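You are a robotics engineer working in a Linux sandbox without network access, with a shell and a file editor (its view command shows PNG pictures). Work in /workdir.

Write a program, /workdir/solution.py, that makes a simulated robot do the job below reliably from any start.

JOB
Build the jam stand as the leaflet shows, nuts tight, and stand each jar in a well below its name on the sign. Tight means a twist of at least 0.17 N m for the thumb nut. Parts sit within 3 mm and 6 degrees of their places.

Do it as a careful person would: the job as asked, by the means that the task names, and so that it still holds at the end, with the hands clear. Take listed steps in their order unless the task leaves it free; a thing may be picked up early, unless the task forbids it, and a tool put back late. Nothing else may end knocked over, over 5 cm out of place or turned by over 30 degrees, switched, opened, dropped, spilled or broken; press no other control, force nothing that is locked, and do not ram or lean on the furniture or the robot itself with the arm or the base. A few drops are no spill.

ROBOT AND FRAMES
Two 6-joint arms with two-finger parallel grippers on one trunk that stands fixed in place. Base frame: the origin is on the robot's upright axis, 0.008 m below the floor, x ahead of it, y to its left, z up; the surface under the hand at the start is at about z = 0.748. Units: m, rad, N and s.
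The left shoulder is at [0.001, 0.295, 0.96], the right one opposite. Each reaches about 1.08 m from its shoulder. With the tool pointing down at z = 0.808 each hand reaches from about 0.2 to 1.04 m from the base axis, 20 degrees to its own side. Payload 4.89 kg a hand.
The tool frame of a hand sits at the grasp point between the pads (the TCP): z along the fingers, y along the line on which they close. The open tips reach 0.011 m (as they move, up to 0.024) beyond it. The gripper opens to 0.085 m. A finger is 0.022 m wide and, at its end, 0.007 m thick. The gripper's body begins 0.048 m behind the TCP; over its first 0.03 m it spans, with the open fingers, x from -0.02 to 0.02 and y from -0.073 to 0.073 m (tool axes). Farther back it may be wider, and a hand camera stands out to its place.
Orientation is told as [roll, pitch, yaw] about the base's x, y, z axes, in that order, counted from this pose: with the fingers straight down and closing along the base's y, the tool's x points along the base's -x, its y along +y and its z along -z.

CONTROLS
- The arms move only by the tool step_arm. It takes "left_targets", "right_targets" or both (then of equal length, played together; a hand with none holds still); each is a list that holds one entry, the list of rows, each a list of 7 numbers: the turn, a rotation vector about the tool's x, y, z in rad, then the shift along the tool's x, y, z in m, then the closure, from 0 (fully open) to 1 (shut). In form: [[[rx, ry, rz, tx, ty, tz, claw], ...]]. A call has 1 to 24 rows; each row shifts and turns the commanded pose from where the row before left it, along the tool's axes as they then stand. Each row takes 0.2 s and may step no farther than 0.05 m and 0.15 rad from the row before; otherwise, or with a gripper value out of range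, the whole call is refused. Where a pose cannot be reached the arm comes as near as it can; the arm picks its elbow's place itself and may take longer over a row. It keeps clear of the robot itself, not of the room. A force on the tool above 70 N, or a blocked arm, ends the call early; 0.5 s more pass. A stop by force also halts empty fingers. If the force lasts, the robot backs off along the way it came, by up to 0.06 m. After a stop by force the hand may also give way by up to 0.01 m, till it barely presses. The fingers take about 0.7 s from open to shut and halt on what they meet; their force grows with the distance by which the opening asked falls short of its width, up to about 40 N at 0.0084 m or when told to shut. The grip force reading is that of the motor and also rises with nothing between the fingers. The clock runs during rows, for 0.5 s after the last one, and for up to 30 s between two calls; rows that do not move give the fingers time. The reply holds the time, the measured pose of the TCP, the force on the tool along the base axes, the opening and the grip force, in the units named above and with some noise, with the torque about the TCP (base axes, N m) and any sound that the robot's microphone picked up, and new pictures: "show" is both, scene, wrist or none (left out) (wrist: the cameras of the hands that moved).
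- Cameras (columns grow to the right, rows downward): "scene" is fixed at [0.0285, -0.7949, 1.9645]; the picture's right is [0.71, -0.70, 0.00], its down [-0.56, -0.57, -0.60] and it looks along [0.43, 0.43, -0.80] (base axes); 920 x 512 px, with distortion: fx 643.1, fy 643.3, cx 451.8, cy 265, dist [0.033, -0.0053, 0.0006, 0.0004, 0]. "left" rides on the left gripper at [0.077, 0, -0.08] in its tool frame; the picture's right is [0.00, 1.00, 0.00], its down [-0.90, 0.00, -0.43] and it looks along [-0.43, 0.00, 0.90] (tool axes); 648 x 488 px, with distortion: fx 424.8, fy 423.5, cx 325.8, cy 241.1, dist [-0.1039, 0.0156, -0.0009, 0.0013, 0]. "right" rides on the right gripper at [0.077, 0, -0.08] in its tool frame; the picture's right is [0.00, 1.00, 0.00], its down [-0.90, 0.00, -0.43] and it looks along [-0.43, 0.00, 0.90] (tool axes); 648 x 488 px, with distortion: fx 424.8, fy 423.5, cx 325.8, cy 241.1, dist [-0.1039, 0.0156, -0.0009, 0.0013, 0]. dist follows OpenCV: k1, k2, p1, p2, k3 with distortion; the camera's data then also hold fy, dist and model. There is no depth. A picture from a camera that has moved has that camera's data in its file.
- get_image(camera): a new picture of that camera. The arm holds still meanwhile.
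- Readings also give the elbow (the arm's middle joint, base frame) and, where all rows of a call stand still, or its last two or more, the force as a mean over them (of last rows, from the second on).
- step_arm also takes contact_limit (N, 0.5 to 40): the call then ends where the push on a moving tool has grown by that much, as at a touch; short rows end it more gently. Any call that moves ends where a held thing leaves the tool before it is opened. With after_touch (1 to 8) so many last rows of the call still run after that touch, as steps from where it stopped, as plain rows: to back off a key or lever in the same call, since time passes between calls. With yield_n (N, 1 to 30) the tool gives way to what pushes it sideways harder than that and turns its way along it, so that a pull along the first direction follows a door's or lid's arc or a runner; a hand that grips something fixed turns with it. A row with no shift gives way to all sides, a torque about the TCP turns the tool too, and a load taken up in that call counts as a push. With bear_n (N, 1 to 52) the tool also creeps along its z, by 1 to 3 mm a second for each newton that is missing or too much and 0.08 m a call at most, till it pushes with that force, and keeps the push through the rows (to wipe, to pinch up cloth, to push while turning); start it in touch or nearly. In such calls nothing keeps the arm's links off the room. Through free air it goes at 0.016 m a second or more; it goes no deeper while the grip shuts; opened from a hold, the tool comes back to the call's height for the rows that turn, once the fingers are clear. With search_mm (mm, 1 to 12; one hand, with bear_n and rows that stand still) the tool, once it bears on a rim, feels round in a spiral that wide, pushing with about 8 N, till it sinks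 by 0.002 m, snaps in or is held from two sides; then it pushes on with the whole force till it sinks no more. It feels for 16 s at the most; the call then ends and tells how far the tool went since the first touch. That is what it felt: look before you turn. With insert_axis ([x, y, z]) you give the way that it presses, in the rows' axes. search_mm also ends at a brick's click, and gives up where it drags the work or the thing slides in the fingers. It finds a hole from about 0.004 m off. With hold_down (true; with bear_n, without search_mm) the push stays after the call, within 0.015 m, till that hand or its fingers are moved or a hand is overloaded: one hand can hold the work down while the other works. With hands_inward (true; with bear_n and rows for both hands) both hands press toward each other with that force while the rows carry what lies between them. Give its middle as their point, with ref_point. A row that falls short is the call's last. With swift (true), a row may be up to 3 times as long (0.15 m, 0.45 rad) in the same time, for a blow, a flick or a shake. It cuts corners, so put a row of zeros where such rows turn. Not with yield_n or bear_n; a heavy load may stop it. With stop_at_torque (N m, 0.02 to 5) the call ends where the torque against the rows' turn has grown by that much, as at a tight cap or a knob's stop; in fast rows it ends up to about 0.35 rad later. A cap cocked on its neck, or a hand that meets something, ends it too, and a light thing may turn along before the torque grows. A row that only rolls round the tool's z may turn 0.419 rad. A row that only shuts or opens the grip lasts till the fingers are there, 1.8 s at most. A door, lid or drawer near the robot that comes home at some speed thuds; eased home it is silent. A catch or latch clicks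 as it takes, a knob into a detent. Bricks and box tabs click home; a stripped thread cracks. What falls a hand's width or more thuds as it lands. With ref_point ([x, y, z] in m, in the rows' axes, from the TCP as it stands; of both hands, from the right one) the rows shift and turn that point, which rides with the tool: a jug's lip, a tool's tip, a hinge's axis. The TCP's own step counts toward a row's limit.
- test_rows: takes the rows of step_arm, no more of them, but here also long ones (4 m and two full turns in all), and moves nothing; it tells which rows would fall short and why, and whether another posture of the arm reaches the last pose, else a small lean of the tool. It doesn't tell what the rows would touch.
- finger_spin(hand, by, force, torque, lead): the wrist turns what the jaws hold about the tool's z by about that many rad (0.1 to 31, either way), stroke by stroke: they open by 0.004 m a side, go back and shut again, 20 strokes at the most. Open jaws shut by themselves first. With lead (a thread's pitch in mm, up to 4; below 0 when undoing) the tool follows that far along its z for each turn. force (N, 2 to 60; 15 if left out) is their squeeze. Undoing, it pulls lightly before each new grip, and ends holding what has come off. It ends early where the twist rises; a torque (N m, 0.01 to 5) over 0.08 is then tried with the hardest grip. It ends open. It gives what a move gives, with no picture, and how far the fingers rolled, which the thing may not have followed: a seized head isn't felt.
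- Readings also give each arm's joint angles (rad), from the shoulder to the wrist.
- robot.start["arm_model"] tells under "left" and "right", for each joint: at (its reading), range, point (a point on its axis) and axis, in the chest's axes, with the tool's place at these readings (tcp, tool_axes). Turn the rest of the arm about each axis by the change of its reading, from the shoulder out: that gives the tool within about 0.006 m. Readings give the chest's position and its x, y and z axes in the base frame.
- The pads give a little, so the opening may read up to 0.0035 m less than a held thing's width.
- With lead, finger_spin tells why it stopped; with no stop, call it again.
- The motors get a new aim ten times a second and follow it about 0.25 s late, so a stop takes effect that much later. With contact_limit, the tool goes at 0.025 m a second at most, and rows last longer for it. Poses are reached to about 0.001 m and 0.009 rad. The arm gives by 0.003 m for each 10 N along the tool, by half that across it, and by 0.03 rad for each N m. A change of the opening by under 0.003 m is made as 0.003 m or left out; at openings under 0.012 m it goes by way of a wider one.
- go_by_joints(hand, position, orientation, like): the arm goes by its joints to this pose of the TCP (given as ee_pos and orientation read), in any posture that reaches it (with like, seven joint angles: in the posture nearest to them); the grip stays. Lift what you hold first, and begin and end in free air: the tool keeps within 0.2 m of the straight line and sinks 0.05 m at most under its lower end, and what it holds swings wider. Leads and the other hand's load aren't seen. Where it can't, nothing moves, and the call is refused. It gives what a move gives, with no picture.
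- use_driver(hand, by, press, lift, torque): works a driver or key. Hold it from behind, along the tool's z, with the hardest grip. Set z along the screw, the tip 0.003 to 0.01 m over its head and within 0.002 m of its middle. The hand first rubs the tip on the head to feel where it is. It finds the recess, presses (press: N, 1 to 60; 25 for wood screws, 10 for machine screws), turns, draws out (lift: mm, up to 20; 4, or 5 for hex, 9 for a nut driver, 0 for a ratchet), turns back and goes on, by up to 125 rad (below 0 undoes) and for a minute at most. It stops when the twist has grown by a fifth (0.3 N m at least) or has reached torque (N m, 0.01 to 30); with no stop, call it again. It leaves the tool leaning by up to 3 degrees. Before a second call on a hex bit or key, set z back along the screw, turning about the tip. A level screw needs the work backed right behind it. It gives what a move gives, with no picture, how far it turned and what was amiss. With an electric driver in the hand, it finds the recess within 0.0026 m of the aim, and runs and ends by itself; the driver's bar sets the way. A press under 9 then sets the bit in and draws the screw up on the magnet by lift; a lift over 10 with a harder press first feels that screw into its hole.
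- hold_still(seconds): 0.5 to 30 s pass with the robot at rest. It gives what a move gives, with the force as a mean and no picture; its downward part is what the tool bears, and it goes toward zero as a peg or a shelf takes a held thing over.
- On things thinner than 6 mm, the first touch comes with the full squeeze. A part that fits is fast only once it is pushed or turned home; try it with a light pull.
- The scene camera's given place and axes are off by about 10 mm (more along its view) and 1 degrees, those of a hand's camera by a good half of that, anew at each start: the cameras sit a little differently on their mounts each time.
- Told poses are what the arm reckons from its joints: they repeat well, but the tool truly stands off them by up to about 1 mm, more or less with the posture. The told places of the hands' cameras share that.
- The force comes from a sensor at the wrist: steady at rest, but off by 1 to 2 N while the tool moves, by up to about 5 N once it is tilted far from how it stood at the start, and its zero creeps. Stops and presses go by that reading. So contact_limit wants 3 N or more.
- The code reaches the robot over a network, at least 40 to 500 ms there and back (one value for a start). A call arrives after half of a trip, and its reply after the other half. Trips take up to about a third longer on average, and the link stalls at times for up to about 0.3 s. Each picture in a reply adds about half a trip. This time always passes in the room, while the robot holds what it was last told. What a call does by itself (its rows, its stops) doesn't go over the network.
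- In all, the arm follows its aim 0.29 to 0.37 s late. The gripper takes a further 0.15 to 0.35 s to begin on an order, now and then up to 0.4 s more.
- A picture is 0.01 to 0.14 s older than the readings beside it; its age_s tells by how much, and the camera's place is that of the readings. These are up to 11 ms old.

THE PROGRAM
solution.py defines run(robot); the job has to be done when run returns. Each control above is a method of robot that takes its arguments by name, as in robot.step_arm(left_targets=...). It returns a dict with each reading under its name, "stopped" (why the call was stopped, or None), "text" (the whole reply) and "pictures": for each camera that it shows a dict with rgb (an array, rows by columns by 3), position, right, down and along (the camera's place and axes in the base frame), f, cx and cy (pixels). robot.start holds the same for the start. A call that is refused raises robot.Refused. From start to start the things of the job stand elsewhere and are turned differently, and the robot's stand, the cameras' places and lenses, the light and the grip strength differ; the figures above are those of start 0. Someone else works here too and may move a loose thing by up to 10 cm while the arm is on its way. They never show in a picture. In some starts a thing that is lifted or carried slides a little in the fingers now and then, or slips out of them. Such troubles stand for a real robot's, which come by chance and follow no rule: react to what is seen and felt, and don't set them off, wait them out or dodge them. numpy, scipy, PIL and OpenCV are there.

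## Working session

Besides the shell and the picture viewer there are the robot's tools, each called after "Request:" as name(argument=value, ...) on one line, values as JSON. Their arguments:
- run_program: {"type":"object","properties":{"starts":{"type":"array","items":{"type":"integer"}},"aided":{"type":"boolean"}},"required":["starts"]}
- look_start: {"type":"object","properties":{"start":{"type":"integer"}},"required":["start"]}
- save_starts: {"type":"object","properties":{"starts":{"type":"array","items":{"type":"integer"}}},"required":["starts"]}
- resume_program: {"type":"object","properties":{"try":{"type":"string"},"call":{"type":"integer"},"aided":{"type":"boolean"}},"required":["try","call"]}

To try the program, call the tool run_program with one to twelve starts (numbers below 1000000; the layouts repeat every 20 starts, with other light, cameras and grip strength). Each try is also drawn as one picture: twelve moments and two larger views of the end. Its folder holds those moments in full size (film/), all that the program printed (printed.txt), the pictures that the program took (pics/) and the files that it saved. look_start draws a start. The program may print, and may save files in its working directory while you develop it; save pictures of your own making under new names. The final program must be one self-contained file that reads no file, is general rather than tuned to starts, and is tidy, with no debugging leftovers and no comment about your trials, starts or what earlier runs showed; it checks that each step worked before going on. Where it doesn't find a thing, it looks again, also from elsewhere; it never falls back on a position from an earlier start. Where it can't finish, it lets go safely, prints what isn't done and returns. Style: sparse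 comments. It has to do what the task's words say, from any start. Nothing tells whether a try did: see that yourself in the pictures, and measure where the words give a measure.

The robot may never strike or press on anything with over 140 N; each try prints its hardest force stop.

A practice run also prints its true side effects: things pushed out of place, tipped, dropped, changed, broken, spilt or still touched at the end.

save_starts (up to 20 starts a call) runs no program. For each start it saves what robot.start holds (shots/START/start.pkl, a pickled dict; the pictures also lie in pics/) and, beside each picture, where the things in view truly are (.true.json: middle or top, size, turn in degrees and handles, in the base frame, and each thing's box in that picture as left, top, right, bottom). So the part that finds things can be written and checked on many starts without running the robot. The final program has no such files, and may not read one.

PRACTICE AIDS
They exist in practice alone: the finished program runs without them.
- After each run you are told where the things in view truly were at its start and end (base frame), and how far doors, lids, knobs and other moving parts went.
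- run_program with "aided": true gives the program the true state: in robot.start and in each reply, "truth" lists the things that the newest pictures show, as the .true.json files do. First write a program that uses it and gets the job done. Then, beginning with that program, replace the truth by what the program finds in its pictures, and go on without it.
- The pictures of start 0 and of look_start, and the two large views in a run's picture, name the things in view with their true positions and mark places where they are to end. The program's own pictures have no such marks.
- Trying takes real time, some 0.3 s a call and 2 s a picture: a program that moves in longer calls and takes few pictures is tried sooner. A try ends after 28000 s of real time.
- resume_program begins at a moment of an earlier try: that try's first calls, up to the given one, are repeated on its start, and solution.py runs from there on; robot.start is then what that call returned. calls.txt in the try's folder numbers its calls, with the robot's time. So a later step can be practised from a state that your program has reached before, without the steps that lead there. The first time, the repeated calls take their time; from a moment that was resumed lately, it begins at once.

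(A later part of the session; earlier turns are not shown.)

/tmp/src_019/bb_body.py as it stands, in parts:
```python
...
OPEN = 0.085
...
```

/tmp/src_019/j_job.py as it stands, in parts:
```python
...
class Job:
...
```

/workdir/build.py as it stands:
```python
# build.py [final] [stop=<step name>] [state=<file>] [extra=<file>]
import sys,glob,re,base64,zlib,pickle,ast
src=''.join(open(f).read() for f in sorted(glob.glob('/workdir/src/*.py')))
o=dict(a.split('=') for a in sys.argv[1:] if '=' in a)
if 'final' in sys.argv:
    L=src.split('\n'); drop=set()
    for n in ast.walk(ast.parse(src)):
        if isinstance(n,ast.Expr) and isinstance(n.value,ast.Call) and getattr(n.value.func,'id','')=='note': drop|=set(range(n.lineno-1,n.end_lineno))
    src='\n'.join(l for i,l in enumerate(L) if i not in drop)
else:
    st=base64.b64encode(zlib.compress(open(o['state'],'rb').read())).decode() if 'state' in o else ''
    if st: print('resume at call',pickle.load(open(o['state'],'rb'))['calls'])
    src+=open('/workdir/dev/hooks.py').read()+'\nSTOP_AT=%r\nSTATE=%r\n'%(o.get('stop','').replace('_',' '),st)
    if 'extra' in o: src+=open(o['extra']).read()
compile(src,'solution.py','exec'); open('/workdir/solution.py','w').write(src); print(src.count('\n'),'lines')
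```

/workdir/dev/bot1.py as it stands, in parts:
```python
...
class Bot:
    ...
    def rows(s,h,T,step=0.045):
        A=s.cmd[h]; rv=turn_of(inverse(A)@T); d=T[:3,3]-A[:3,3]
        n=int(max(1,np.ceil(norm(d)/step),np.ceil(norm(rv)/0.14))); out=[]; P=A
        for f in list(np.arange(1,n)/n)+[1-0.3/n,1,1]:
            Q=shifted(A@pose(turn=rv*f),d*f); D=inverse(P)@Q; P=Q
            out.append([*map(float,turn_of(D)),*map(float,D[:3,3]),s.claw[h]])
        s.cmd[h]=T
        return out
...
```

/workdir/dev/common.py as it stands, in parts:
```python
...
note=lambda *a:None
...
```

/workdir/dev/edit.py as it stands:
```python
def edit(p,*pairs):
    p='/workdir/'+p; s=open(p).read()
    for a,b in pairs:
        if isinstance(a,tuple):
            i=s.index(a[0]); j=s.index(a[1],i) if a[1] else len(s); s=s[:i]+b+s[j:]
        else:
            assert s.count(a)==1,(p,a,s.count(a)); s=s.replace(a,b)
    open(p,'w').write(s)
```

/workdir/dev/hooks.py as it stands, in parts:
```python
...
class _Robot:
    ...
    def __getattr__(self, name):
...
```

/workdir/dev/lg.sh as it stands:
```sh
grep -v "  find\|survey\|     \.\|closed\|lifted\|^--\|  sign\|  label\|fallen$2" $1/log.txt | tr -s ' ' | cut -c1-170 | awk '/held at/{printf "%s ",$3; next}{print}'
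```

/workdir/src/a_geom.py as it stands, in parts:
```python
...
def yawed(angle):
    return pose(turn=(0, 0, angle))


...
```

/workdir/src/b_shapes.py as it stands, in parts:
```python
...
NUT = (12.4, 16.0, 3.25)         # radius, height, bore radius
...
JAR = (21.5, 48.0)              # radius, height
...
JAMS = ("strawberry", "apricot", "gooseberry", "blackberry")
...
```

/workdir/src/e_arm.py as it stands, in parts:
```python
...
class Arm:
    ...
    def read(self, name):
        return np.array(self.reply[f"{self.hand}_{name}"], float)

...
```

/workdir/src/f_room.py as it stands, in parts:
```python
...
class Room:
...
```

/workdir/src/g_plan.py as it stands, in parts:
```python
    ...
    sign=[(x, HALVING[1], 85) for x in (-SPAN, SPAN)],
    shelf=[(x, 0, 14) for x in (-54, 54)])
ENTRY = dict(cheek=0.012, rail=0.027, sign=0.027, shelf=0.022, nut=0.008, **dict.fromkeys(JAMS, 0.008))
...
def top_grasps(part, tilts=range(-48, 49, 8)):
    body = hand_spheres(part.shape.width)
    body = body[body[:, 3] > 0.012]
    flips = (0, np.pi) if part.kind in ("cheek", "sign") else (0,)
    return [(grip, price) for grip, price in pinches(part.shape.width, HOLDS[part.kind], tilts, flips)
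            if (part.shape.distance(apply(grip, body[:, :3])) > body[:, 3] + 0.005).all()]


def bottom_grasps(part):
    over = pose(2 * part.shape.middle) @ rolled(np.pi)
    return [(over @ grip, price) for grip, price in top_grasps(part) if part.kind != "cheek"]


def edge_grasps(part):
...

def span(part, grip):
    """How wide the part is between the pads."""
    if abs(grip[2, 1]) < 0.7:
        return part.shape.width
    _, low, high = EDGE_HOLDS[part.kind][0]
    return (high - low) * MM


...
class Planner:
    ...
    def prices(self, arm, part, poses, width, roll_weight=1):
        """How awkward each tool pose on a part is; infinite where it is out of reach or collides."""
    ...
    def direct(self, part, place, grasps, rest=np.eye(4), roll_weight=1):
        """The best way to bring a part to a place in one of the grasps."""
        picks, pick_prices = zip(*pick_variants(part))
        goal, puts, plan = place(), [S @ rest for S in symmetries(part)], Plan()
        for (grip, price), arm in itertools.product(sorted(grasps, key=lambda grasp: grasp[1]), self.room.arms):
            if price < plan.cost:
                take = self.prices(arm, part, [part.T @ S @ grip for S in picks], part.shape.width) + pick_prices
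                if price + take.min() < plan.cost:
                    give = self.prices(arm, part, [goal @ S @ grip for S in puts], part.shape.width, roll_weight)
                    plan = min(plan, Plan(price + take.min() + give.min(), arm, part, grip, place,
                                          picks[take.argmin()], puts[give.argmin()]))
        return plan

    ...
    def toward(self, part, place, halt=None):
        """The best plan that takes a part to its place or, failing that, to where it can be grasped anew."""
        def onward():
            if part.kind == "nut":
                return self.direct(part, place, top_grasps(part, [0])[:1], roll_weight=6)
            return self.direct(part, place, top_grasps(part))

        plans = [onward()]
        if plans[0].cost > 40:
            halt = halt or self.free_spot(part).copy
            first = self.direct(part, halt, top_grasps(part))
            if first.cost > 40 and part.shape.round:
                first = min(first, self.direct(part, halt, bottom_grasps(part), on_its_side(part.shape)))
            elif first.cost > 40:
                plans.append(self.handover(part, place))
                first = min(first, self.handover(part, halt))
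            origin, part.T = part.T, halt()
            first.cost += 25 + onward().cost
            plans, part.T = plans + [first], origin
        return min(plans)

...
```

```bash
cd /workdir && python - <<'E'
exec(open('dev/edit.py').read())
edit('src/g_plan.py',
('''    shelf=[(x, 0, 14) for x in (-54, 54)])''','''    shelf=[(x, 0, 14) for x in (-54, 54)],
    nut=[(x, 0, NUT[1]) for x in (-4, 0, 4)],
    **dict.fromkeys(JAMS, [(x, 0, JAR[1]) for x in (-8, 0, 8)]))'''),
('''def span(part, grip):''','''def lying_grasps(part):
    """The grasps in which a round part can be laid on its side."""
    ends = [(yawed(np.pi / 2) @ grip, price) for grip, price in edge_grasps(part)]
    return bottom_grasps(part) + ends + top_grasps(part, range(-120, -59, 15))


def span(part, grip):'''),
('''                take = self.prices(arm, part, [part.T @ S @ grip for S in picks], part.shape.width) + pick_prices''',
'''                take = self.prices(arm, part, [part.T @ S @ grip for S in picks], span(part, grip)) + pick_prices'''),
('''[goal @ S @ grip for S in puts], part.shape.width, roll_weight)''','''[goal @ S @ grip for S in puts], span(part, grip), roll_weight)'''),
('bottom_grasps(part), on_its_side','lying_grasps(part), on_its_side'))
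E
cat > dev/drops.py <<'E'

# ---- dev: let go of the load somewhere on its way
_drop = []; _dropped = {}
_rng = np.random.default_rng(int(_time.time() * 1000) % 2 ** 31)
_low = Room.low_route
def _low_route(self, arm, goal):
    poses = _low(self, arm, goal); part = arm.load
    if poses and len(poses) > 8 and _dropped.get(id(part), 0) < MAX_DROPS and _rng.random() < DROP.get(part.kind, 0):
        _dropped[id(part)] = _dropped.get(id(part), 0) + 1
        _drop[:] = [int(_rng.integers(len(poses))), max(0, 1 - (arm.opening + 0.007) / OPEN)]
        note("DROP", part.kind, _drop[0], len(poses))
    else:
        _dropped[id(part)] = MAX_DROPS
    return poses
Room.low_route = _low_route
def _step_arm(self, **kw):
    f = _Robot.__getattr__(self, "step_arm")
    if not _drop: return f(**kw)
    key = "left_targets" if "left_targets" in kw else "right_targets"; rows = kw[key][0]
    if _drop[0] >= len(rows):
        _drop[0] -= len(rows); r = f(**kw)
        if r["stopped"]: _drop.clear()
        return r
    k, claw = _drop; _drop.clear()
    f(**{key: [rows[:k] + [row[:6] + [claw] for row in rows[k:k + 2]]]})
    return dict(f(**{key: [[[0] * 6 + [1]] * 3]}), stopped="let go")
_Robot.step_arm = _step_arm
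_steps = Job.steps
Job.steps = lambda self: [s for s in _steps(self) if not any(w in s[0] for w in SKIP)]
E
(cat dev/drops.py; echo 'MAX_DROPS = 1; DROP = dict(cheek=0.4, rail=0.5, shelf=0.6, sign=1); SKIP = ("nut", "jar")') > /tmp/x_frame.py
rm /tmp/none_*; timeout 550 python dev/t13.py 0 lower_left_nut,upper_right_nut,upper_apricot_jar 6 runs/019_start3; python build.py extra=/tmp/x_frame.py
```

```text
start3 lower_left_nut side:NONE(0.72,0.06,83)/1s side:R 43/0s side:R 46/0s side:R 74/1s side:R 44/1s side:R 58/0s inv:R 52/0s inv:R 58/1s inv:NONE(0.71,0.16,116)/1s inv:R 52/0s inv:NONE(0.72,0.16,-31)/1s inv:R 52/0s up:NONE(0.70,0.06,-43)/1s up: 13/0s up:R 66/1s up: 11/0s up: 11/0s up: 11/0s
start3 upper_right_nut side:R 55/0s side:NONE(0.79,0.05,-10)/1s side:NONE(0.75,-0.07,-154)/1s side:R 56/0s side:NONE(0.70,-0.03,111)/1s side:R 71/0s inv:R 53/1s inv:R 53/0s inv:NONE(0.69,0.01,-149)/0s inv:NONE(0.77,0.09,107)/1s inv:R 53/0s inv:R 53/0s up: 12/0s up:R 36/0s up: 10/0s up: 12/0s up:NONE(0.69,0.09,-166)/1s up: 10/0s
start3 upper_apricot_jar side: 7/0s side: 6/0s side:R 40/1s side: 5/0s side:R 34/1s side: 6/0s inv:R 30/0s inv:R 30/0s inv:R 49/1s inv:R 30/0s inv:NONE(0.81,-0.01,47)/1s inv:R 30/0s up:NONE(0.79,-0.12,62)/1s up: 24/0s up: 3/0s up:NONE(0.76,-0.11,45)/1s up:NONE(0.79,-0.04,-86)/1s up: 3/0s
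2154 lines
```

Request:
run_program(starts=[40,42,48,49,50,51,55,56])

```text
start 40: the program ran to its end; ended at 1887 s after 738 calls; force stops 0; side effects: none; picture: runs/020_start40/film.png
truly, at the start (base frame, m): stand plinth middle [0.731, -0.108, 0.746], turned -80.0 degrees; stepped cheek middle [0.74, -0.422, 0.809], turned -123.0 degrees; stepped cheek middle [0.77, -0.377, 0.809], turned -123.0 degrees; cross rail middle [0.474, -0.068, 0.754], turned -91.0 degrees; jam sign middle [0.514, -0.068, 0.784], turned -91.0 degrees; jar shelf middle [0.702, 0.13, 0.743], turned -3.0 degrees; jar shelf middle [0.76, 0.363, 0.743], turned 106.0 degrees; gooseberry jar middle [0.479, -0.32, 0.76], turned 98.0 degrees; apricot jar middle [0.517, -0.57, 0.76], turned 154.0 degrees; strawberry jar middle [0.5, -0.399, 0.76], turned -168.0 degrees; blackberry jar middle [0.575, -0.343, 0.76], turned 24.0 degrees; blackberry jar middle [0.622, -0.581, 0.76], turned -113.0 degrees; strawberry jar middle [0.579, -0.421, 0.76], turned -55.0 degrees; apricot jar middle [0.858, -0.535, 0.76], turned 174.0 degrees; gooseberry jar middle [0.728, -0.569, 0.76], turned 174.0 degrees; thumb nut middle [0.505, 0.402, 0.744], turned 73.0 degrees
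truly, at the end (base frame, m): stand plinth middle [0.731, -0.108, 0.746], turned -80.0 degrees; stepped cheek middle [0.754, -0.236, 0.812], turned -80.0 degrees; cross rail middle [0.657, -0.121, 0.78], turned -80.0 degrees; jam sign middle [0.514, -0.068, 0.784], turned -89.0 degrees; jar shelf middle [0.676, -0.117, 0.801], turned -80.0 degrees; jar shelf middle [0.73, -0.073, 0.817], turned 110.0 degrees; gooseberry jar middle [0.479, -0.32, 0.76], turned 98.0 degrees; apricot jar middle [0.517, -0.57, 0.76], turned 154.0 degrees; strawberry jar middle [0.5, -0.399, 0.76], turned -168.0 degrees; blackberry jar middle [0.575, -0.343, 0.76], turned 24.0 degrees; blackberry jar middle [0.622, -0.581, 0.76], turned -113.0 degrees; strawberry jar middle [0.579, -0.421, 0.76], turned -55.0 degrees; apricot jar middle [0.858, -0.535, 0.76], turned 174.0 degrees; gooseberry jar middle [0.728, -0.569, 0.76], turned 174.0 degrees; thumb nut middle [0.505, 0.402, 0.744], turned 73.0 degrees; thumb nut middle [0.6, 0.262, 0.744], turned 107.0 degrees
rail: the rail slipped out of the fingers
rail: the rail is not where it was
lower shelf: the shelf slipped out of the fingers
upper shelf: the shelf slipped out of the fingers
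upper shelf: the shelf is not where it was
upper shelf: no shelf is to be seen
upper shelf: the shelf cannot be grasped where it lies
upper shelf: no shelf is to be seen
upper shelf: no shelf is to be seen
upper shelf: no shelf is to be seen
upper shelf: no shelf is to be seen
Stopped: the upper shelf could not be fitted
Not done: upper shelf, sign

start 42: the program ran to its end; ended at 985 s after 408 calls; force stops 0; side effects: none; picture: runs/020_start42/film.png
truly, at the start (base frame, m): stand plinth middle [0.852, -0.008, 0.743], turned -91.0 degrees; stepped cheek middle [0.883, -0.302, 0.805], turned -87.0 degrees; stepped cheek middle [0.88, -0.248, 0.805], turned -87.0 degrees; cross rail middle [0.639, -0.016, 0.751], turned -81.0 degrees; jam sign middle [0.678, -0.01, 0.78], turned -81.0 degrees; jar shelf middle [0.766, 0.205, 0.74], turned 1.0 degrees; jar shelf middle [0.874, 0.315, 0.74], turned -5.0 degrees; gooseberry jar middle [0.874, -0.396, 0.757], turned -119.0 degrees; apricot jar middle [0.669, -0.26, 0.757], turned 169.0 degrees; strawberry jar middle [0.802, -0.412, 0.757], turned 91.0 degrees; blackberry jar middle [0.75, -0.247, 0.757], turned 9.0 degrees; blackberry jar middle [0.823, -0.527, 0.757], turned -45.0 degrees; strawberry jar middle [0.706, -0.427, 0.757], turned -105.0 degrees; apricot jar middle [1.065, -0.374, 0.757], turned -155.0 degrees; gooseberry jar middle [1.113, -0.296, 0.757], turned 31.0 degrees; thumb nut middle [0.999, 0.224, 0.741], turned -24.0 degrees
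truly, at the end (base frame, m): stand plinth middle [0.852, -0.008, 0.743], turned -91.0 degrees; stepped cheek middle [0.85, -0.137, 0.808], turned -91.0 degrees; stepped cheek middle [0.853, 0.123, 0.808], turned -91.0 degrees; cross rail middle [0.776, -0.006, 0.777], turned -91.0 degrees; jam sign middle [0.678, -0.01, 0.78], turned -81.0 degrees; jar shelf middle [0.766, 0.205, 0.74], turned 1.0 degrees; jar shelf middle [0.734, 0.067, 0.758], turned -87.0 degrees; gooseberry jar middle [0.874, -0.396, 0.757], turned -119.0 degrees; apricot jar middle [0.669, -0.26, 0.757], turned 169.0 degrees; strawberry jar middle [0.802, -0.412, 0.757], turned 91.0 degrees; blackberry jar middle [0.75, -0.247, 0.757], turned 9.0 degrees; blackberry jar middle [0.823, -0.527, 0.757], turned -45.0 degrees; strawberry jar middle [0.706, -0.427, 0.757], turned -105.0 degrees; apricot jar middle [1.065, -0.374, 0.757], turned -155.0 degrees; gooseberry jar middle [1.113, -0.296, 0.757], turned 31.0 degrees; thumb nut middle [0.594, 0.373, 0.741], turned -84.0 degrees
lower shelf: the shelf slipped out of the fingers
lower shelf: the shelf slipped out of the fingers
lower shelf: the shelf or something beside it was in the fingers' way
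lower shelf: the shelf or something beside it was in the fingers' way
lower shelf: the shelf or something beside it was in the fingers' way
lower shelf: the shelf or something beside it was in the fingers' way
lower shelf: the shelf or something beside it was in the fingers' way
lower shelf: the shelf or something beside it was in the fingers' way
Stopped: the lower shelf could not be fitted
Not done: lower shelf, upper shelf, sign

start 48: the program ran to its end; ended at 1369 s after 597 calls; force stops 0; side effects: none; picture: runs/020_start48/film.png
truly, at the start (base frame, m): stand plinth middle [0.736, 0.155, 0.756], turned -80.0 degrees; stepped cheek middle [0.807, -0.1, 0.819], turned -80.0 degrees; stepped cheek middle [0.798, -0.047, 0.819], turned -80.0 degrees; cross rail middle [0.52, 0.13, 0.764], turned -82.0 degrees; jam sign middle [0.559, 0.135, 0.794], turned -82.0 degrees; jar shelf middle [0.637, 0.38, 0.753], turned 8.0 degrees; jar shelf middle [0.654, 0.467, 0.753], turned 7.0 degrees; gooseberry jar middle [0.646, -0.189, 0.77], turned 2.0 degrees; apricot jar middle [0.978, -0.088, 0.77], turned -32.0 degrees; strawberry jar middle [0.586, -0.236, 0.77], turned -158.0 degrees; blackberry jar middle [0.662, -0.066, 0.77], turned 15.0 degrees; blackberry jar middle [0.582, -0.08, 0.77], turned -53.0 degrees; strawberry jar middle [0.953, -0.243, 0.77], turned -56.0 degrees; apricot jar middle [0.804, -0.225, 0.77], turned -82.0 degrees; gooseberry jar middle [0.773, -0.317, 0.77], turned 35.0 degrees; thumb nut middle [0.527, 0.665, 0.754], turned -176.0 degrees
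truly, at the end (base frame, m): stand plinth middle [0.736, 0.155, 0.756], turned -80.0 degrees; stepped cheek middle [0.758, 0.027, 0.822], turned -80.0 degrees; stepped cheek middle [0.713, 0.283, 0.822], turned -80.0 degrees; cross rail middle [0.66, 0.142, 0.79], turned -80.0 degrees; jar shelf middle [0.681, 0.145, 0.811], turned -80.0 degrees; jar shelf middle [0.734, 0.198, 0.828], turned -50.0 degrees; gooseberry jar middle [0.646, -0.189, 0.77], turned 2.0 degrees; apricot jar middle [0.978, -0.088, 0.77], turned -32.0 degrees; strawberry jar middle [0.586, -0.236, 0.77], turned -158.0 degrees; blackberry jar middle [0.662, -0.066, 0.77], turned 15.0 degrees; strawberry jar middle [0.953, -0.243, 0.77], turned -56.0 degrees; apricot jar middle [0.804, -0.225, 0.77], turned -82.0 degrees; gooseberry jar middle [0.773, -0.317, 0.77], turned 35.0 degrees; thumb nut middle [0.527, 0.665, 0.754], turned -176.0 degrees; thumb nut middle [0.611, 0.649, 0.754], turned 159.0 degrees; thumb nut middle [0.521, 0.53, 0.754], turned -50.0 degrees
upper shelf: the shelf slipped out of the fingers
upper shelf: the shelf slipped out of the fingers
upper shelf: no shelf is to be seen
upper shelf: no shelf is to be seen
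upper shelf: no shelf is to be seen
upper shelf: the shelf or something beside it was in the fingers' way
upper shelf: the shelf slipped out of the fingers
upper shelf: no shelf is to be seen
Stopped: the upper shelf could not be fitted
Not done: upper shelf, sign

start 49: the program ran to its end; ended at 1827 s after 692 calls; force stops 0; side effects: none; picture: runs/020_start49/film.png
truly, at the start (base frame, m): stand plinth middle [0.854, 0.006, 0.741], turned -89.0 degrees; stepped cheek middle [0.901, -0.273, 0.804], turned -95.0 degrees; stepped cheek middle [0.906, -0.219, 0.804], turned -95.0 degrees; cross rail middle [0.647, 0.019, 0.749], turned -87.0 degrees; jam sign middle [0.687, 0.021, 0.779], turned -87.0 degrees; jar shelf middle [0.776, 0.234, 0.738], turned 0.0 degrees; jar shelf middle [0.774, 0.329, 0.738], turned -1.0 degrees; gooseberry jar middle [0.607, -0.21, 0.755], turned -114.0 degrees; apricot jar middle [0.777, -0.349, 0.755], turned -102.0 degrees; strawberry jar middle [0.719, -0.471, 0.755], turned 142.0 degrees; blackberry jar middle [0.684, -0.256, 0.755], turned -25.0 degrees; blackberry jar middle [1.054, -0.321, 0.755], turned -178.0 degrees; strawberry jar middle [0.616, -0.398, 0.755], turned 65.0 degrees; apricot jar middle [0.922, -0.437, 0.755], turned 110.0 degrees; gooseberry jar middle [0.885, -0.345, 0.755], turned -53.0 degrees; thumb nut middle [0.837, 0.436, 0.739], turned 64.0 degrees
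truly, at the end (base frame, m): stand plinth middle [0.854, 0.006, 0.741], turned -89.0 degrees; stepped cheek middle [0.852, 0.136, 0.807], turned -89.0 degrees; stepped cheek middle [0.855, -0.124, 0.807], turned -89.0 degrees; cross rail middle [0.744, -0.001, 0.744], turned -89.0 degrees; jam sign middle [0.686, 0.021, 0.779], turned -87.0 degrees; jar shelf middle [0.776, 0.234, 0.738], turned 0.0 degrees; jar shelf middle [0.774, 0.329, 0.738], turned -1.0 degrees; gooseberry jar middle [0.607, -0.21, 0.755], turned -114.0 degrees; apricot jar middle [0.777, -0.349, 0.755], turned -102.0 degrees; strawberry jar middle [0.719, -0.471, 0.755], turned 142.0 degrees; blackberry jar middle [0.684, -0.256, 0.755], turned -25.0 degrees; blackberry jar middle [1.054, -0.321, 0.755], turned -178.0 degrees; strawberry jar middle [0.616, -0.398, 0.755], turned 65.0 degrees; apricot jar middle [0.922, -0.437, 0.755], turned 110.0 degrees; gooseberry jar middle [0.885, -0.345, 0.755], turned -53.0 degrees; thumb nut middle [0.837, 0.436, 0.739], turned 64.0 degrees
left cheek: the cheek slipped out of the fingers
left cheek: the right arm was stopped on its way
left cheek: the cheek does not go into its place
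right cheek: the cheek cannot be grasped where it lies
rail: the rail slipped out of the fingers
rail: the rail is not where it was
rail: the rail is not where it was
rail: the rail is not where it was
rail: no rail is to be seen
rail: the rail is not where it was
rail: the rail is not where it was
rail: no rail is to be seen
Stopped: the rail could not be fitted
Not done: rail, lower shelf, upper shelf, sign

start 50: the program ran to its end; ended at 1122 s after 491 calls; force stops 0; side effects: none; picture: runs/020_start50/film.png
truly, at the start (base frame, m): stand plinth middle [0.819, 0.174, 0.745], turned -90.0 degrees; stepped cheek middle [0.948, -0.116, 0.807], turned -75.0 degrees; stepped cheek middle [0.934, -0.064, 0.807], turned -75.0 degrees; cross rail middle [0.612, 0.154, 0.752], turned -79.0 degrees; jam sign middle [0.652, 0.161, 0.782], turned -79.0 degrees; jar shelf middle [0.716, 0.4, 0.741], turned 6.0 degrees; jar shelf middle [0.738, 0.48, 0.741], turned 6.0 degrees; gooseberry jar middle [0.648, -0.104, 0.758], turned -175.0 degrees; apricot jar middle [0.705, -0.18, 0.758], turned -80.0 degrees; strawberry jar middle [0.678, -0.254, 0.758], turned 167.0 degrees; blackberry jar middle [0.645, -0.035, 0.758], turned -14.0 degrees; blackberry jar middle [0.829, -0.277, 0.758], turned 100.0 degrees; strawberry jar middle [0.729, -0.074, 0.758], turned 121.0 degrees; apricot jar middle [0.985, -0.198, 0.758], turned -102.0 degrees; gooseberry jar middle [0.904, -0.313, 0.758], turned -85.0 degrees; thumb nut middle [0.641, 0.596, 0.742], turned 58.0 degrees
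truly, at the end (base frame, m): stand plinth middle [0.819, 0.174, 0.745], turned -90.0 degrees; stepped cheek middle [0.818, 0.044, 0.81], turned -90.0 degrees; stepped cheek middle [0.82, 0.304, 0.81], turned -90.0 degrees; cross rail middle [0.743, 0.175, 0.778], turned -90.0 degrees; jam sign middle [0.895, 0.173, 0.893], turned -90.0 degrees; jar shelf middle [0.764, 0.174, 0.799], turned -90.0 degrees; jar shelf middle [0.839, 0.175, 0.849], turned 90.0 degrees; gooseberry jar middle [0.648, -0.104, 0.758], turned -175.0 degrees; apricot jar middle [0.705, -0.18, 0.758], turned -80.0 degrees; strawberry jar middle [0.678, -0.254, 0.758], turned 167.0 degrees; blackberry jar middle [0.645, -0.035, 0.758], turned -14.0 degrees; blackberry jar middle [0.829, -0.277, 0.758], turned 100.0 degrees; strawberry jar middle [0.729, -0.074, 0.758], turned 121.0 degrees; apricot jar middle [0.985, -0.198, 0.758], turned -102.0 degrees; gooseberry jar middle [0.904, -0.313, 0.758], turned -85.0 degrees; thumb nut middle [0.641, 0.596, 0.742], turned 58.0 degrees
left cheek: the left arm was stopped on its way
upper shelf: the shelf slipped out of the fingers
upper shelf: the shelf slipped out of the fingers
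sign: the left arm was stopped on its way
The stand is built and stocked.

start 51: the program ran to its end; ended at 1160 s after 447 calls; force stops 0; side effects: none; picture: runs/020_start51/film.png
truly, at the start (base frame, m): stand plinth middle [0.731, -0.156, 0.741], turned -92.0 degrees; stepped cheek middle [0.719, -0.437, 0.803], turned -109.0 degrees; stepped cheek middle [0.737, -0.386, 0.803], turned -109.0 degrees; cross rail middle [0.504, -0.124, 0.748], turned -88.0 degrees; jam sign middle [0.544, -0.123, 0.778], turned -88.0 degrees; jar shelf middle [0.669, 0.075, 0.737], turned -7.0 degrees; jar shelf middle [0.749, 0.179, 0.737], turned -7.0 degrees; gooseberry jar middle [0.466, -0.317, 0.754], turned 74.0 degrees; apricot jar middle [0.512, -0.397, 0.754], turned -36.0 degrees; strawberry jar middle [0.48, -0.631, 0.754], turned 180.0 degrees; blackberry jar middle [0.545, -0.534, 0.754], turned -6.0 degrees; blackberry jar middle [0.438, -0.385, 0.754], turned 166.0 degrees; strawberry jar middle [0.444, -0.554, 0.754], turned 158.0 degrees; apricot jar middle [0.685, -0.638, 0.754], turned -142.0 degrees; gooseberry jar middle [0.884, -0.542, 0.754], turned 149.0 degrees; thumb nut middle [0.86, 0.249, 0.738], turned 154.0 degrees
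truly, at the end (base frame, m): stand plinth middle [0.731, -0.156, 0.741], turned -92.0 degrees; stepped cheek middle [0.726, -0.285, 0.806], turned -92.0 degrees; stepped cheek middle [0.735, -0.025, 0.806], turned -92.0 degrees; cross rail middle [0.654, -0.153, 0.774], turned -92.0 degrees; jam sign middle [0.596, -0.138, 0.745], turned -92.0 degrees; jar shelf middle [0.676, -0.152, 0.795], turned -92.0 degrees; jar shelf middle [0.751, -0.156, 0.845], turned -92.0 degrees; gooseberry jar middle [0.466, -0.317, 0.754], turned 74.0 degrees; apricot jar middle [0.512, -0.397, 0.754], turned -36.0 degrees; strawberry jar middle [0.48, -0.631, 0.754], turned 180.0 degrees; blackberry jar middle [0.545, -0.534, 0.754], turned -6.0 degrees; blackberry jar middle [0.438, -0.385, 0.754], turned 166.0 degrees; strawberry jar middle [0.444, -0.554, 0.754], turned 158.0 degrees; apricot jar middle [0.685, -0.638, 0.754], turned -142.0 degrees; gooseberry jar middle [0.884, -0.542, 0.754], turned 149.0 degrees; thumb nut middle [0.86, 0.249, 0.738], turned 154.0 degrees
upper shelf: the shelf slipped out of the fingers
sign: the sign slipped out of the fingers
sign: the sign slipped out of the fingers
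sign: the sign cannot be grasped where it lies
sign: the sign cannot be grasped where it lies
sign: the sign cannot be grasped where it lies
sign: the sign cannot be grasped where it lies
sign: the sign cannot be grasped where it lies
sign: the sign cannot be grasped where it lies
Stopped: the sign could not be fitted
Not done: sign

start 55: the program ran to its end; ended at 1471 s after 596 calls; force stops 0; side effects: none; picture: runs/020_start55/film.png
truly, at the start (base frame, m): stand plinth middle [0.775, -0.063, 0.76], turned -89.0 degrees; stepped cheek middle [0.762, -0.346, 0.822], turned -90.0 degrees; stepped cheek middle [0.762, -0.292, 0.822], turned -90.0 degrees; cross rail middle [0.557, -0.031, 0.768], turned -82.0 degrees; jam sign middle [0.596, -0.026, 0.797], turned -82.0 degrees; jar shelf middle [0.714, 0.183, 0.757], turned -5.0 degrees; jar shelf middle [0.751, 0.265, 0.757], turned -2.0 degrees; gooseberry jar middle [0.537, -0.211, 0.774], turned 85.0 degrees; apricot jar middle [0.632, -0.402, 0.774], turned 143.0 degrees; strawberry jar middle [0.676, -0.483, 0.774], turned -95.0 degrees; blackberry jar middle [0.606, -0.262, 0.774], turned 92.0 degrees; blackberry jar middle [0.507, -0.529, 0.774], turned -93.0 degrees; strawberry jar middle [0.524, -0.332, 0.774], turned -18.0 degrees; apricot jar middle [0.748, -0.425, 0.774], turned -173.0 degrees; gooseberry jar middle [0.899, -0.456, 0.774], turned 104.0 degrees; thumb nut middle [0.531, 0.244, 0.758], turned 121.0 degrees
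truly, at the end (base frame, m): stand plinth middle [0.775, -0.063, 0.76], turned -89.0 degrees; stepped cheek middle [0.777, -0.193, 0.825], turned -90.0 degrees; stepped cheek middle [0.773, 0.067, 0.825], turned -89.0 degrees; cross rail middle [0.699, -0.063, 0.794], turned -89.0 degrees; jam sign middle [0.596, -0.026, 0.797], turned -82.0 degrees; jar shelf middle [0.72, -0.063, 0.815], turned -89.0 degrees; jar shelf middle [0.799, 0.017, 0.81], turned -16.0 degrees; gooseberry jar middle [0.537, -0.211, 0.774], turned 85.0 degrees; apricot jar middle [0.632, -0.402, 0.774], turned 143.0 degrees; strawberry jar middle [0.676, -0.483, 0.774], turned -95.0 degrees; blackberry jar middle [0.606, -0.262, 0.774], turned 92.0 degrees; blackberry jar middle [0.507, -0.529, 0.774], turned -93.0 degrees; strawberry jar middle [0.524, -0.332, 0.774], turned -18.0 degrees; apricot jar middle [0.748, -0.425, 0.774], turned -173.0 degrees; gooseberry jar middle [0.899, -0.456, 0.774], turned 104.0 degrees; thumb nut middle [0.531, 0.244, 0.758], turned 121.0 degrees
lower shelf: the shelf slipped out of the fingers
upper shelf: the shelf slipped out of the fingers
upper shelf: the shelf slipped out of the fingers
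upper shelf: no shelf is to be seen
upper shelf: no shelf is to be seen
upper shelf: no shelf is to be seen
upper shelf: no shelf is to be seen
upper shelf: no shelf is to be seen
upper shelf: no shelf is to be seen
Stopped: the upper shelf could not be fitted
Not done: upper shelf, sign

start 56: the program ran to its end; ended at 1251 s after 554 calls; force stops 0; side effects: none; picture: runs/020_start56/film.png
truly, at the start (base frame, m): stand plinth middle [0.754, -0.044, 0.753], turned -93.0 degrees; stepped cheek middle [0.751, -0.312, 0.816], turned -92.0 degrees; stepped cheek middle [0.753, -0.258, 0.816], turned -92.0 degrees; cross rail middle [0.575, -0.039, 0.761], turned -88.0 degrees; jam sign middle [0.615, -0.037, 0.791], turned -88.0 degrees; jar shelf middle [0.732, 0.177, 0.75], turned 2.0 degrees; jar shelf middle [0.765, 0.322, 0.75], turned -5.0 degrees; gooseberry jar middle [0.545, -0.313, 0.767], turned -109.0 degrees; apricot jar middle [0.91, -0.278, 0.767], turned -163.0 degrees; strawberry jar middle [0.708, -0.504, 0.767], turned -12.0 degrees; blackberry jar middle [0.565, -0.231, 0.767], turned 62.0 degrees; blackberry jar middle [0.534, -0.474, 0.767], turned -145.0 degrees; strawberry jar middle [0.879, -0.511, 0.767], turned -34.0 degrees; apricot jar middle [0.624, -0.396, 0.767], turned -156.0 degrees; gooseberry jar middle [0.761, -0.401, 0.767], turned -102.0 degrees; thumb nut middle [0.536, 0.297, 0.751], turned -38.0 degrees
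truly, at the end (base frame, m): stand plinth middle [0.754, -0.044, 0.753], turned -93.0 degrees; stepped cheek middle [0.761, 0.086, 0.819], turned 87.0 degrees; stepped cheek middle [0.67, -0.064, 0.769], turned 127.0 degrees; cross rail middle [0.569, -0.04, 0.761], turned -85.0 degrees; jam sign middle [0.602, -0.037, 0.791], turned -85.0 degrees; jar shelf middle [0.732, 0.177, 0.75], turned 2.0 degrees; jar shelf middle [0.765, 0.322, 0.75], turned -5.0 degrees; gooseberry jar middle [0.545, -0.313, 0.767], turned -109.0 degrees; strawberry jar middle [0.708, -0.504, 0.767], turned -12.0 degrees; blackberry jar middle [0.565, -0.231, 0.767], turned 62.0 degrees; blackberry jar middle [0.534, -0.474, 0.767], turned -145.0 degrees; strawberry jar middle [0.879, -0.511, 0.767], turned -34.0 degrees; apricot jar middle [0.624, -0.396, 0.767], turned -156.0 degrees; gooseberry jar middle [0.761, -0.401, 0.767], turned -102.0 degrees; thumb nut middle [0.536, 0.297, 0.751], turned -38.0 degrees; thumb nut middle [0.514, 0.165, 0.751], turned -163.0 degrees
left cheek: the cheek slipped out of the fingers
right cheek: no cheek is to be seen
right cheek: no cheek is to be seen
right cheek: no cheek is to be seen
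right cheek: no cheek is to be seen
right cheek: no cheek is to be seen
right cheek: no cheek is to be seen
right cheek: no cheek is to be seen
right cheek: no cheek is to be seen
Stopped: the right cheek could not be fitted
Not done: right cheek, rail, lower shelf, upper shelf, sign
```

```bash
cd /workdir; for s in 40 42 48 49; do echo "#### $s"; sh dev/lg.sh runs/020_start$s '\|  stand\|  spin\|  gauge\|  placed\|no shelf'; done
```

```text
#### 40
== cheek right cost 0.9 tilt -16 [14.31 0. 90.48] t 134.4
pick cheek right evidence 1.00 [ 0.69 -0.56 -0.14]
== cheek right cost 0.0 tilt 0 [18. 0. 88.39] t 210.1
pick cheek right evidence 0.95 [ 0.62 -0.26 -0.03]
8.7 == rail left cost 15.6 tilt 8 [ 1.86 0. 42.68] t 249.2
pick rail left evidence 1.00 [-0.16 -0.6 -0.15]
DROP rail 5 23
!! rail the rail slipped out of the fingers
 found 156 rail [0.554, 0.491, 0.822] [ 0.53 -0.81 -0.24] 0.69
== rail left cost 42.5 tilt -24 [ 5.45 -0. -17.76] handover t 388.8
pick rail left evidence 0.13 [ 5.17 -1.03 0.1 ]
!! rail the rail is not where it was
 found 247 rail [0.474, -0.067, 0.754] [0. 0. 1.] 0.93
== rail left cost 17.9 tilt 8 [ 1.86 0. 42.68] t 622.4
pick rail left evidence 0.94 [-0.57 -1.1 0.05]
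8.1 == shelf left cost 0.3 tilt 0 [ 0. 0. 21.11] t 751.8
pick shelf left evidence 1.00 [ 0.08 -0.34 0.15]
DROP shelf 15 34
!! lower shelf the shelf slipped out of the fingers
 found 324 shelf [0.658, 0.075, 0.82] [-0.52 -0. 0.86] 0.98
== shelf left cost 0.3 tilt 0 [ 0. 0. 21.11] t 830.9
pick shelf left evidence 1.00 [0.03 0.02 0. ]
== shelf left cost 0.9 tilt 0 [ 0. 0. 21.11] t 926.9
pick shelf left evidence 0.90 [ 0.08 -0.4 -0.16]
DROP shelf 48 52
!! upper shelf the shelf slipped out of the fingers
 found 402 shelf [1.099, -0.327, 0.895] [-0.01 0.88 -0.47] 0.60
== shelf right cost 50.8 tilt -32 [ -4.3 0. -10.04] handover t 1034.0
pick shelf right evidence 0.11 [ 1.7 0.74 -0.02]
!! upper shelf the shelf is not where it was
 found 525 shelf [1.066, -0.501, 0.874] [-0.01 0.05 -1. ] 0.56
!! upper shelf the shelf cannot be grasped where it lies
#### 42
== cheek right cost 1.9 tilt -24 [12.55 0. 90.76] t 129.4
pick cheek right evidence 1.00 [0.4 0.72 0.14]
== cheek right cost 0.0 tilt 0 [18. 0. 88.39] t 203.8
pick cheek right evidence 1.00 [0.16 1.09 0.17]
== rail left cost 17.1 tilt 8 [ 1.86 0. 42.68] t 238.9
pick rail left evidence 1.00 [-0.19 -0.43 0.12]
11.4 11.2 11.6 9.7 8.4 8.5 8.3 8.3 8.5 8.7 8.4 10.3 9.0 == shelf left cost 0.5 tilt 0 [ 0. 0. 21.11] t 470.1
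pick shelf left evidence 0.99 [ 0.86 -0.03 0.21]
DROP shelf 21 45
!! lower shelf the shelf slipped out of the fingers
 found 250 shelf [0.731, 0.292, 0.756] [-0. -0. 1.] 0.98
== shelf left cost 0.8 tilt 0 [ 0. 0. 21.11] t 547.0
pick shelf left evidence 0.99 [0.03 0.11 0.06]
DROP shelf 24 32
!! lower shelf the shelf slipped out of the fingers
 found 286 shelf [1.269, -0.185, 0.82] [-0.01 0.98 -0.18] 0.60
== shelf left cost 8.8 tilt 0 [ 0. 0. 21.11] t 617.6
pick shelf left evidence 0.73 [ 0.77 -0.04 0.25]
!! lower shelf the shelf or something beside it was in the fingers' way
 found 310 shelf [0.766, 0.204, 0.741] [-0. 0. 1.] 0.92
== shelf left cost 10.4 tilt 0 [ 0. 0. 21.11] t 712.5
pick shelf left evidence 0.86 [0.06 0.53 0.24]
!! lower shelf the shelf or something beside it was in the fingers' way
 found 333 shelf [0.766, 0.204, 0.741] [-0. 0. 1.] 0.90
== shelf left cost 10.4 tilt 0 [ 0. 0. 21.11] t 774.0
pick shelf left evidence 0.85 [-0.26 0.42 0.05]
!! lower shelf the shelf or something beside it was in the fingers' way
 found 356 shelf [0.766, 0.204, 0.741] [-0. 0. 1.] 0.92
== shelf left cost 10.3 tilt 0 [ 0. 0. 21.11] t 836.4
pick shelf left evidence 0.86 [ 0.29 0.43 -0.04]
!! lower shelf the shelf or something beside it was in the fingers' way
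 found 379 shelf [0.766, 0.204, 0.741] [0. 0. 1.] 0.91
== shelf left cost 10.2 tilt 0 [ 0. 0. 21.11] t 899.2
pick shelf left evidence 0.85 [0.26 0.45 0.02]
!! lower shelf the shelf or something beside it was in the fingers' way
 found 402 shelf [0.766, 0.204, 0.741] [ 0. -0. 1.] 0.91
== shelf left cost 10.6 tilt 0 [ 0. 0. 21.11] t 960.8
pick shelf left evidence 0.86 [0.25 0.75 0.04]
!! lower shelf the shelf or something beside it was in the fingers' way
#### 48
== cheek left cost 0.9 tilt -16 [14.31 0. 90.48] t 130.9
pick cheek left evidence 1.00 [ 0.4 0.22 -0.02]
== cheek right cost 0.0 tilt 0 [18. 0. 88.39] t 165.8
pick cheek right evidence 1.00 [-0.13 0.23 0.03]
== rail right cost 16.8 tilt 8 [ 1.86 0. 42.68] t 271.7
pick rail right evidence 1.00 [-0.17 -0.94 0.1 ]
18.3 14.1 14.4 14.0 12.3 12.3 3.3 3.2 3.4 == shelf left cost 0.9 tilt 0 [ 0. 0. 21.11] t 308.0
pick shelf left evidence 1.00 [-0.34 -0.16 -0.02]
== shelf left cost 0.5 tilt 0 [ 0. 0. 21.11] t 469.4
pick shelf left evidence 1.00 [-0.65 -0.24 -0.21]
DROP shelf 3 36
!! upper shelf the shelf slipped out of the fingers
 found 257 shelf [0.672, 0.437, 0.753] [ 0. -0. 1.] 1.00
== shelf left cost 0.8 tilt 8 [ 1.13 0. 22.46] t 540.5
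pick shelf left evidence 1.00 [ 0.29 -0.24 0.56]
DROP shelf 18 34
!! upper shelf the shelf slipped out of the fingers
 found 484 shelf [0.71, 0.23, 0.82] [0.27 0.27 0.92] 0.97
== shelf left cost 2.8 tilt 24 [ 3.3 0. 23.93] t 1080.9
pick shelf left evidence 0.99 [ 0.11 -0.28 0.4 ]
!! upper shelf the shelf or something beside it was in the fingers' way
 found 507 shelf [0.71, 0.23, 0.819] [0.27 0.27 0.92] 0.98
== shelf left cost 3.2 tilt 24 [ 3.3 0. 23.93] t 1139.6
pick shelf left evidence 1.00 [ 0.08 -0.37 0.15]
DROP shelf 7 16
!! upper shelf the shelf slipped out of the fingers
#### 49
== cheek right cost 2.1 tilt -24 [12.55 0. 90.76] t 80.6
pick cheek right evidence 1.00 [ 0.94 0.32 -0.16]
DROP cheek 5 31
!! left cheek the cheek slipped out of the fingers
 found 85 cheek [1.193, -0.203, 0.892] [ 0.03 -1. -0.04] 0.56
== cheek right cost 2.1 tilt -24 [12.55 0. 90.76] t 233.2
pick cheek right evidence 1.00 [0.42 0.15 0.22]
DROP cheek 23 35
_ee_pos: [0.8798, 0.0079, 0.8742]
right_orientation: [0.001, -0.414, -0.016]
right_contact_force: [1.5, -0.7, 0.9]
right_mean force: [1.45, -0.59, 0.9]
right_moment: [0.01, 0.24, 0.02]
right_opening: 0.0121
right_grip_force: 29.2
right_joint angles: [0.375, 1.03, 0.0, 0.855, 2.271, 1.723, 0.361]
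right_elbow: [0.3961, -0.2802, 1.1791]
right joints allow a turn about the tool's z of: [2.618, -3.316]
chest position: [-0.0, 0.0, 0.9599]
chest axes: [[1.0, 0.0, 0.0], [0.0, 1.0, 0.0], [0.0, 0.0, 1.0]]
!! left cheek the right arm was stopped on its way
15.0 14.8 14.8 15.0 14.9 14.8 14.8 14.8 14.2 13.2 13.2 13.1 13.1 13.2 13.2 13.1 13.0 12.9 12.9 13.2 13.0 13.2 13.2 13.0 13.0 13.1 13.1 13.1 13.0 12.9 13.1 13.1 13.0 12.8 13.2 12.8 12.8 12.9 12.8 12.8 13.1 13.0 12.9 12.7 12.7 12.8 13.1 13.1 12.5 12.6 12.6 12.6 12.9 12.9 12.9 12.8 12.8 12.6 12.6 12.6 12.9 12.7 !! left cheek the cheek does not go into its place
!! right cheek the cheek cannot be grasped where it lies
 found 303 cheek [0.9, -0.122, 0.757] [-0. -1. 0.] 0.78
== cheek right cost 49.4 tilt -0 [-35.53 -18.62 25. ] handover t 762.7
pick cheek right evidence 0.96 [-0.78 0.2 0.05]
 handover slid [ 0.18 0.02 -0.43] [-0.05 0.08 -0.03] 0.8533
== rail left cost 16.8 tilt 8 [ 1.86 0. 42.68] t 892.4
pick rail left evidence 1.00 [-0.42 -0.84 0.16]
DROP rail 15 22
!! rail the rail slipped out of the fingers
 found 382 rail [1.053, 0.296, 0.848] [-0.5 -0.49 0.71] 0.58
== rail left cost 12.8 tilt -32 [-47.1 0. 41.51] t 978.3
pick rail left evidence 0.46 [ 0.43 0.58 -0.05]
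!! rail the rail is not where it was
 found 402 rail [0.897, -0.074, 0.805] [-0.58 -0.82 0.05] 0.81
== rail left cost 37.0 tilt -0 [ 45. -21.54 13. ] handover t 1020.1
pick rail left evidence 0.01 [ 0.75 1.66 -0.51]
!! rail the rail is not where it was
 found 441 rail [0.983, 0.264, 0.811] [ 0.7 -0.41 -0.59] 0.99
== rail left cost 42.6 tilt 40 [ 8.61 0. -13.76] handover t 1149.9
pick rail left evidence 0.05 [ 0.85 -1.38 -0.05]
!! rail the rail is not where it was
!! rail no rail is to be seen
 found 571 rail [0.973, 0.083, 0.883] [ 0.14 -0.62 0.78] 0.63
== rail right cost 6.6 tilt -32 [-47.1 0. 41.51] t 1483.3
pick rail right evidence 0.21 [-1.18 -3.45 -0.1 ]
!! rail the rail is not where it was
 found 597 rail [0.922, -0.247, 0.784] [-0.56 -0.83 0.04] 0.87
== rail right cost 33.5 tilt 0 [-45. -21.54 13. ] handover t 1506.3
pick rail right evidence 0.10 [ 3.39 -4.47 0.01]
!! rail the rail is not where it was
!! rail no rail is to be seen
```

```bash
cd /workdir && for s in 50 51 55 56; do echo "#### $s"; sh dev/lg.sh runs/020_start$s '\|  stand\|  spin\|  gauge\|  placed\|to be seen\|^right\|^left\|^chest\|^_\|^pick.*1.00'; done; ls runs/020_*/{lost,close}_* | tr '\n' ' ' | sed 's/runs.020_start//g;s/.pkl//g'; cat dev/t11.py
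```

```text
#### 50
== cheek left cost 5.5 tilt -40 [ 9.39 0. 89.76] t 137.3
pick cheek left evidence 0.95 [1.8 0.94 0.55]
DROP cheek 29 32
 [0.4494, -0.5994, 1.0995]
!! left cheek the left arm was stopped on its way
15.2 14.3 14.1 14.0 12.9 12.7 12.5 12.7 13.6 13.2 13.1 13.0 13.0 12.6 12.6 12.5 12.4 12.4 12.7 12.5 12.6 12.6 12.4 12.3 12.7 12.8 12.5 == cheek right cost 0.8 tilt -16 [14.31 0. 90.48] t 301.3
== rail right cost 17.1 tilt -8 [-1.86 0. 42.68] t 420.6
7.1 6.8 6.5 6.6 7.1 6.9 6.7 == shelf left cost 16.2 tilt -8 [-1.13 0. 22.46] t 530.0
pick shelf left evidence 0.99 [ 0.31 -0.18 0.18]
== shelf left cost 0.8 tilt 0 [ 0. 0. 21.11] t 683.5
DROP shelf 21 36
!! upper shelf the shelf slipped out of the fingers
 found 335 shelf [0.746, 0.379, 0.795] [-0.34 0.05 0.94] 0.95
== shelf left cost 1.5 tilt 0 [ 0. 0. 21.11] t 763.0
pick shelf left evidence 0.95 [ 0.72 -0.88 0.39]
DROP shelf 6 25
!! upper shelf the shelf slipped out of the fingers
 found 364 shelf [0.763, 0.361, 0.8] [-0.38 0.05 0.92] 0.98
== shelf left cost 1.4 tilt 0 [ 0. 0. 21.11] t 843.7
pick shelf left evidence 0.99 [-0.11 -0.31 0.29]
== sign left cost 1.5 tilt -8 [ 1.86 0. 74.68] t 939.4
DROP sign 26 28
!! sign the left arm was stopped on its way
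18.3 18.0 18.2 18.0 18.1 17.5 17.8 10.7 #### 51
== cheek right cost 0.9 tilt -16 [14.31 0. 90.48] t 134.1
12.0 9.2 8.8 == cheek right cost 0.0 tilt 0 [18. 0. 88.39] t 219.1
8.2 3.5 == rail left cost 17.5 tilt 8 [ 1.86 0. 42.68] t 258.0
23.4 22.5 15.6 15.2 == shelf left cost 0.4 tilt 0 [ 0. 0. 21.11] t 417.2
== shelf left cost 0.6 tilt -8 [-1.13 0. 22.46] t 509.6
DROP shelf 11 38
!! upper shelf the shelf slipped out of the fingers
 found 256 shelf [0.735, 0.086, 0.738] [-0. 0. 1.] 0.97
== shelf left cost 0.6 tilt -8 [-1.13 0. 22.46] t 585.5
== sign right cost 1.5 tilt 0 [ 0. 0. 73.39] t 628.7
DROP sign 2 28
!! sign the sign slipped out of the fingers
 found 337 sign [0.572, -0.134, 0.773] [-0. -0. 1.] 0.90
== sign right cost 1.6 tilt 0 [ 0. 0. 73.39] t 785.9
DROP sign 1 26
!! sign the sign slipped out of the fingers
 found 366 sign [0.596, -0.139, 0.745] [-0. 0.97 0.26] 0.97
!! sign the sign cannot be grasped where it lies
 found 382 sign [0.596, -0.139, 0.745] [-0. 0.97 0.26] 0.97
!! sign the sign cannot be grasped where it lies
 found 398 sign [0.596, -0.139, 0.745] [-0. 0.97 0.26] 0.97
!! sign the sign cannot be grasped where it lies
 found 414 sign [0.596, -0.139, 0.745] [-0. 0.97 0.26] 0.97
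!! sign the sign cannot be grasped where it lies
 found 430 sign [0.596, -0.139, 0.745] [-0. 0.97 0.26] 0.97
!! sign the sign cannot be grasped where it lies
 found 446 sign [0.596, -0.139, 0.745] [-0. 0.97 0.26] 0.97
!! sign the sign cannot be grasped where it lies
#### 55
== cheek right cost 0.9 tilt -16 [14.31 0. 90.48] t 137.1
== cheek right cost 0.0 tilt 0 [18. 0. 88.39] t 212.6
9.1 8.8 8.2 7.8 7.9 6.4 4.6 5.1 4.7 4.7 4.6 4.5 4.5 4.5 == rail left cost 16.3 tilt 8 [ 1.86 0. 42.68] t 325.4
15.6 15.5 == shelf left cost 1.5 tilt 8 [ 1.13 0. 22.46] t 476.1
DROP shelf 34 37
!! lower shelf the shelf slipped out of the fingers
== shelf left cost 0.6 tilt -8 [-1.13 0. 22.46] t 522.3
DROP shelf 15 36
!! upper shelf the shelf slipped out of the fingers
 found 260 shelf [0.763, 0.151, 0.769] [-0.02 0.3 0.95] 0.97
== shelf left cost 0.7 tilt -8 [-1.13 0. 22.46] t 621.1
DROP shelf 16 29
!! upper shelf the shelf slipped out of the fingers
#### 56
== cheek right cost 3.4 tilt 8 [19.86 0. 89.68] t 137.7
DROP cheek 15 31
!! left cheek the cheek slipped out of the fingers
== cheek right cost 2.2 tilt 0 [18. 0. 88.39] t 337.8
pick cheek right evidence 0.96 [ 0.54 -0.17 -0.1 ]
40/close_156 40/close_178 40/close_186 40/close_194 40/close_229 40/close_238 40/close_247 40/close_324 40/close_396 40/close_402 40/close_419 40/close_425 40/close_431 40/close_465 40/close_471 40/close_480 40/close_513 40/close_519 40/close_525 40/close_539 40/close_545 40/close_551 40/close_585 40/close_591 40/close_597 40/close_631 40/close_637 40/close_646 40/close_679 40/close_685 40/close_691 40/close_725 40/close_731 40/close_737 40/lost_146 40/lost_169 40/lost_316 40/lost_390 40/lost_413 40/lost_533 42/close_250 42/close_280 42/close_286 42/close_310 42/close_333 42/close_356 42/close_379 42/close_402 42/lost_242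 42/lost_272 42/lost_302 42/lost_325 42/lost_348 42/lost_371 42/lost_394 48/close_257 48/close_284 48/close_290 48/close_298 48/close_334 48/close_342 48/close_349 48/close_383 48/close_390 48/close_397 48/close_431 48/close_439 48/close_447 48/close_484 48/close_507 48/close_534 48/close_541 48/close_548 48/close_582 48/close_589 48/close_596 48/lost_249 48/lost_277 48/lost_499 48/lost_527 49/close_247 49/close_253 49/close_259 49/close_295 49/close_303 49/close_382 49/close_402 49/close_429 49/close_435 49/close_441 49/close_460 49/close_466 49/close_473 49/close_510 49/close_518 49/close_526 49/close_562 49/close_571 49/close_591 49/close_597 49/close_620 49/close_628 49/close_636 49/close_673 49/close_682 49/close_691 49/close_77 49/close_85 49/lost_241 49/lost_373 49/lost_395 49/lost_419 49/lost_454 49/lost_585 49/lost_612 49/lost_71 50/close_335 50/close_364 50/lost_327 50/lost_356 51/close_256 51/close_329 51/close_337 51/close_366 51/close_382 51/close_398 51/close_414 51/close_430 51/close_446 51/lost_248 51/lost_321 51/lost_358 51/lost_374 51/lost_390 51/lost_406 51/lost_422 51/lost_438 55/close_260 55/close_290 55/close_296 55/close_305 55/close_340 55/close_346 55/close_352 55/close_386 55/close_392 55/close_400 55/close_435 55/close_441 55/close_449 55/close_486 55/close_492 55/close_498 55/close_532 55/close_538 55/close_546 55/close_580 55/close_586 55/close_594 55/lost_231 55/lost_252 55/lost_280 56/close_128 56/close_134 56/close_140 56/close_217 56/close_223 56/close_229 56/close_263 56/close_269 56/close_275 56/close_309 56/close_315 56/close_321 56/close_355 56/close_361 56/close_367 56/close_401 56/close_407 56/close_413 56/close_447 56/close_453 56/close_459 56/close_493 56/close_499 56/close_507 56/close_541 56/close_547 56/close_553 56/close_82 56/close_88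 56/close_94 56/lost_76 exec(open('/workdir/dev/common.py').read())
if '-v' in sys.argv: note=print
ims=[]
for f in [a for a in sys.argv[1:] if a[0]!='-']:
    part,views,r=load_lost(f); t=time.time(); scene=r.scene
    pk=[part.T[:3,3]] if 'close' in f else list(itertools.islice(Volume(part.kind,views,r,part.middle,0.35).peaks(),3)); t1=time.time()
    p=find_fallen(part.kind,views,r,pk[0]) if pk else None
    print(f[5:],part.kind,np.array(pk).round(2).tolist(),p and (p.middle.round(4).tolist(),p.T[2,:3].round(2).tolist(),float(round(evidence(p,views,scene),2))),'%.1f %.1f'%(t1-t,time.time()-t1))
    ims+=[crop(v,p.middle if p else pk[0] if pk else part.middle,part.shape.radius*(1.2 if p else 2),280,[p] if p else [],scene) for v in ((views*4)[:4] if '-4' in sys.argv else views[1:3])]
sheet(ims,4)
```

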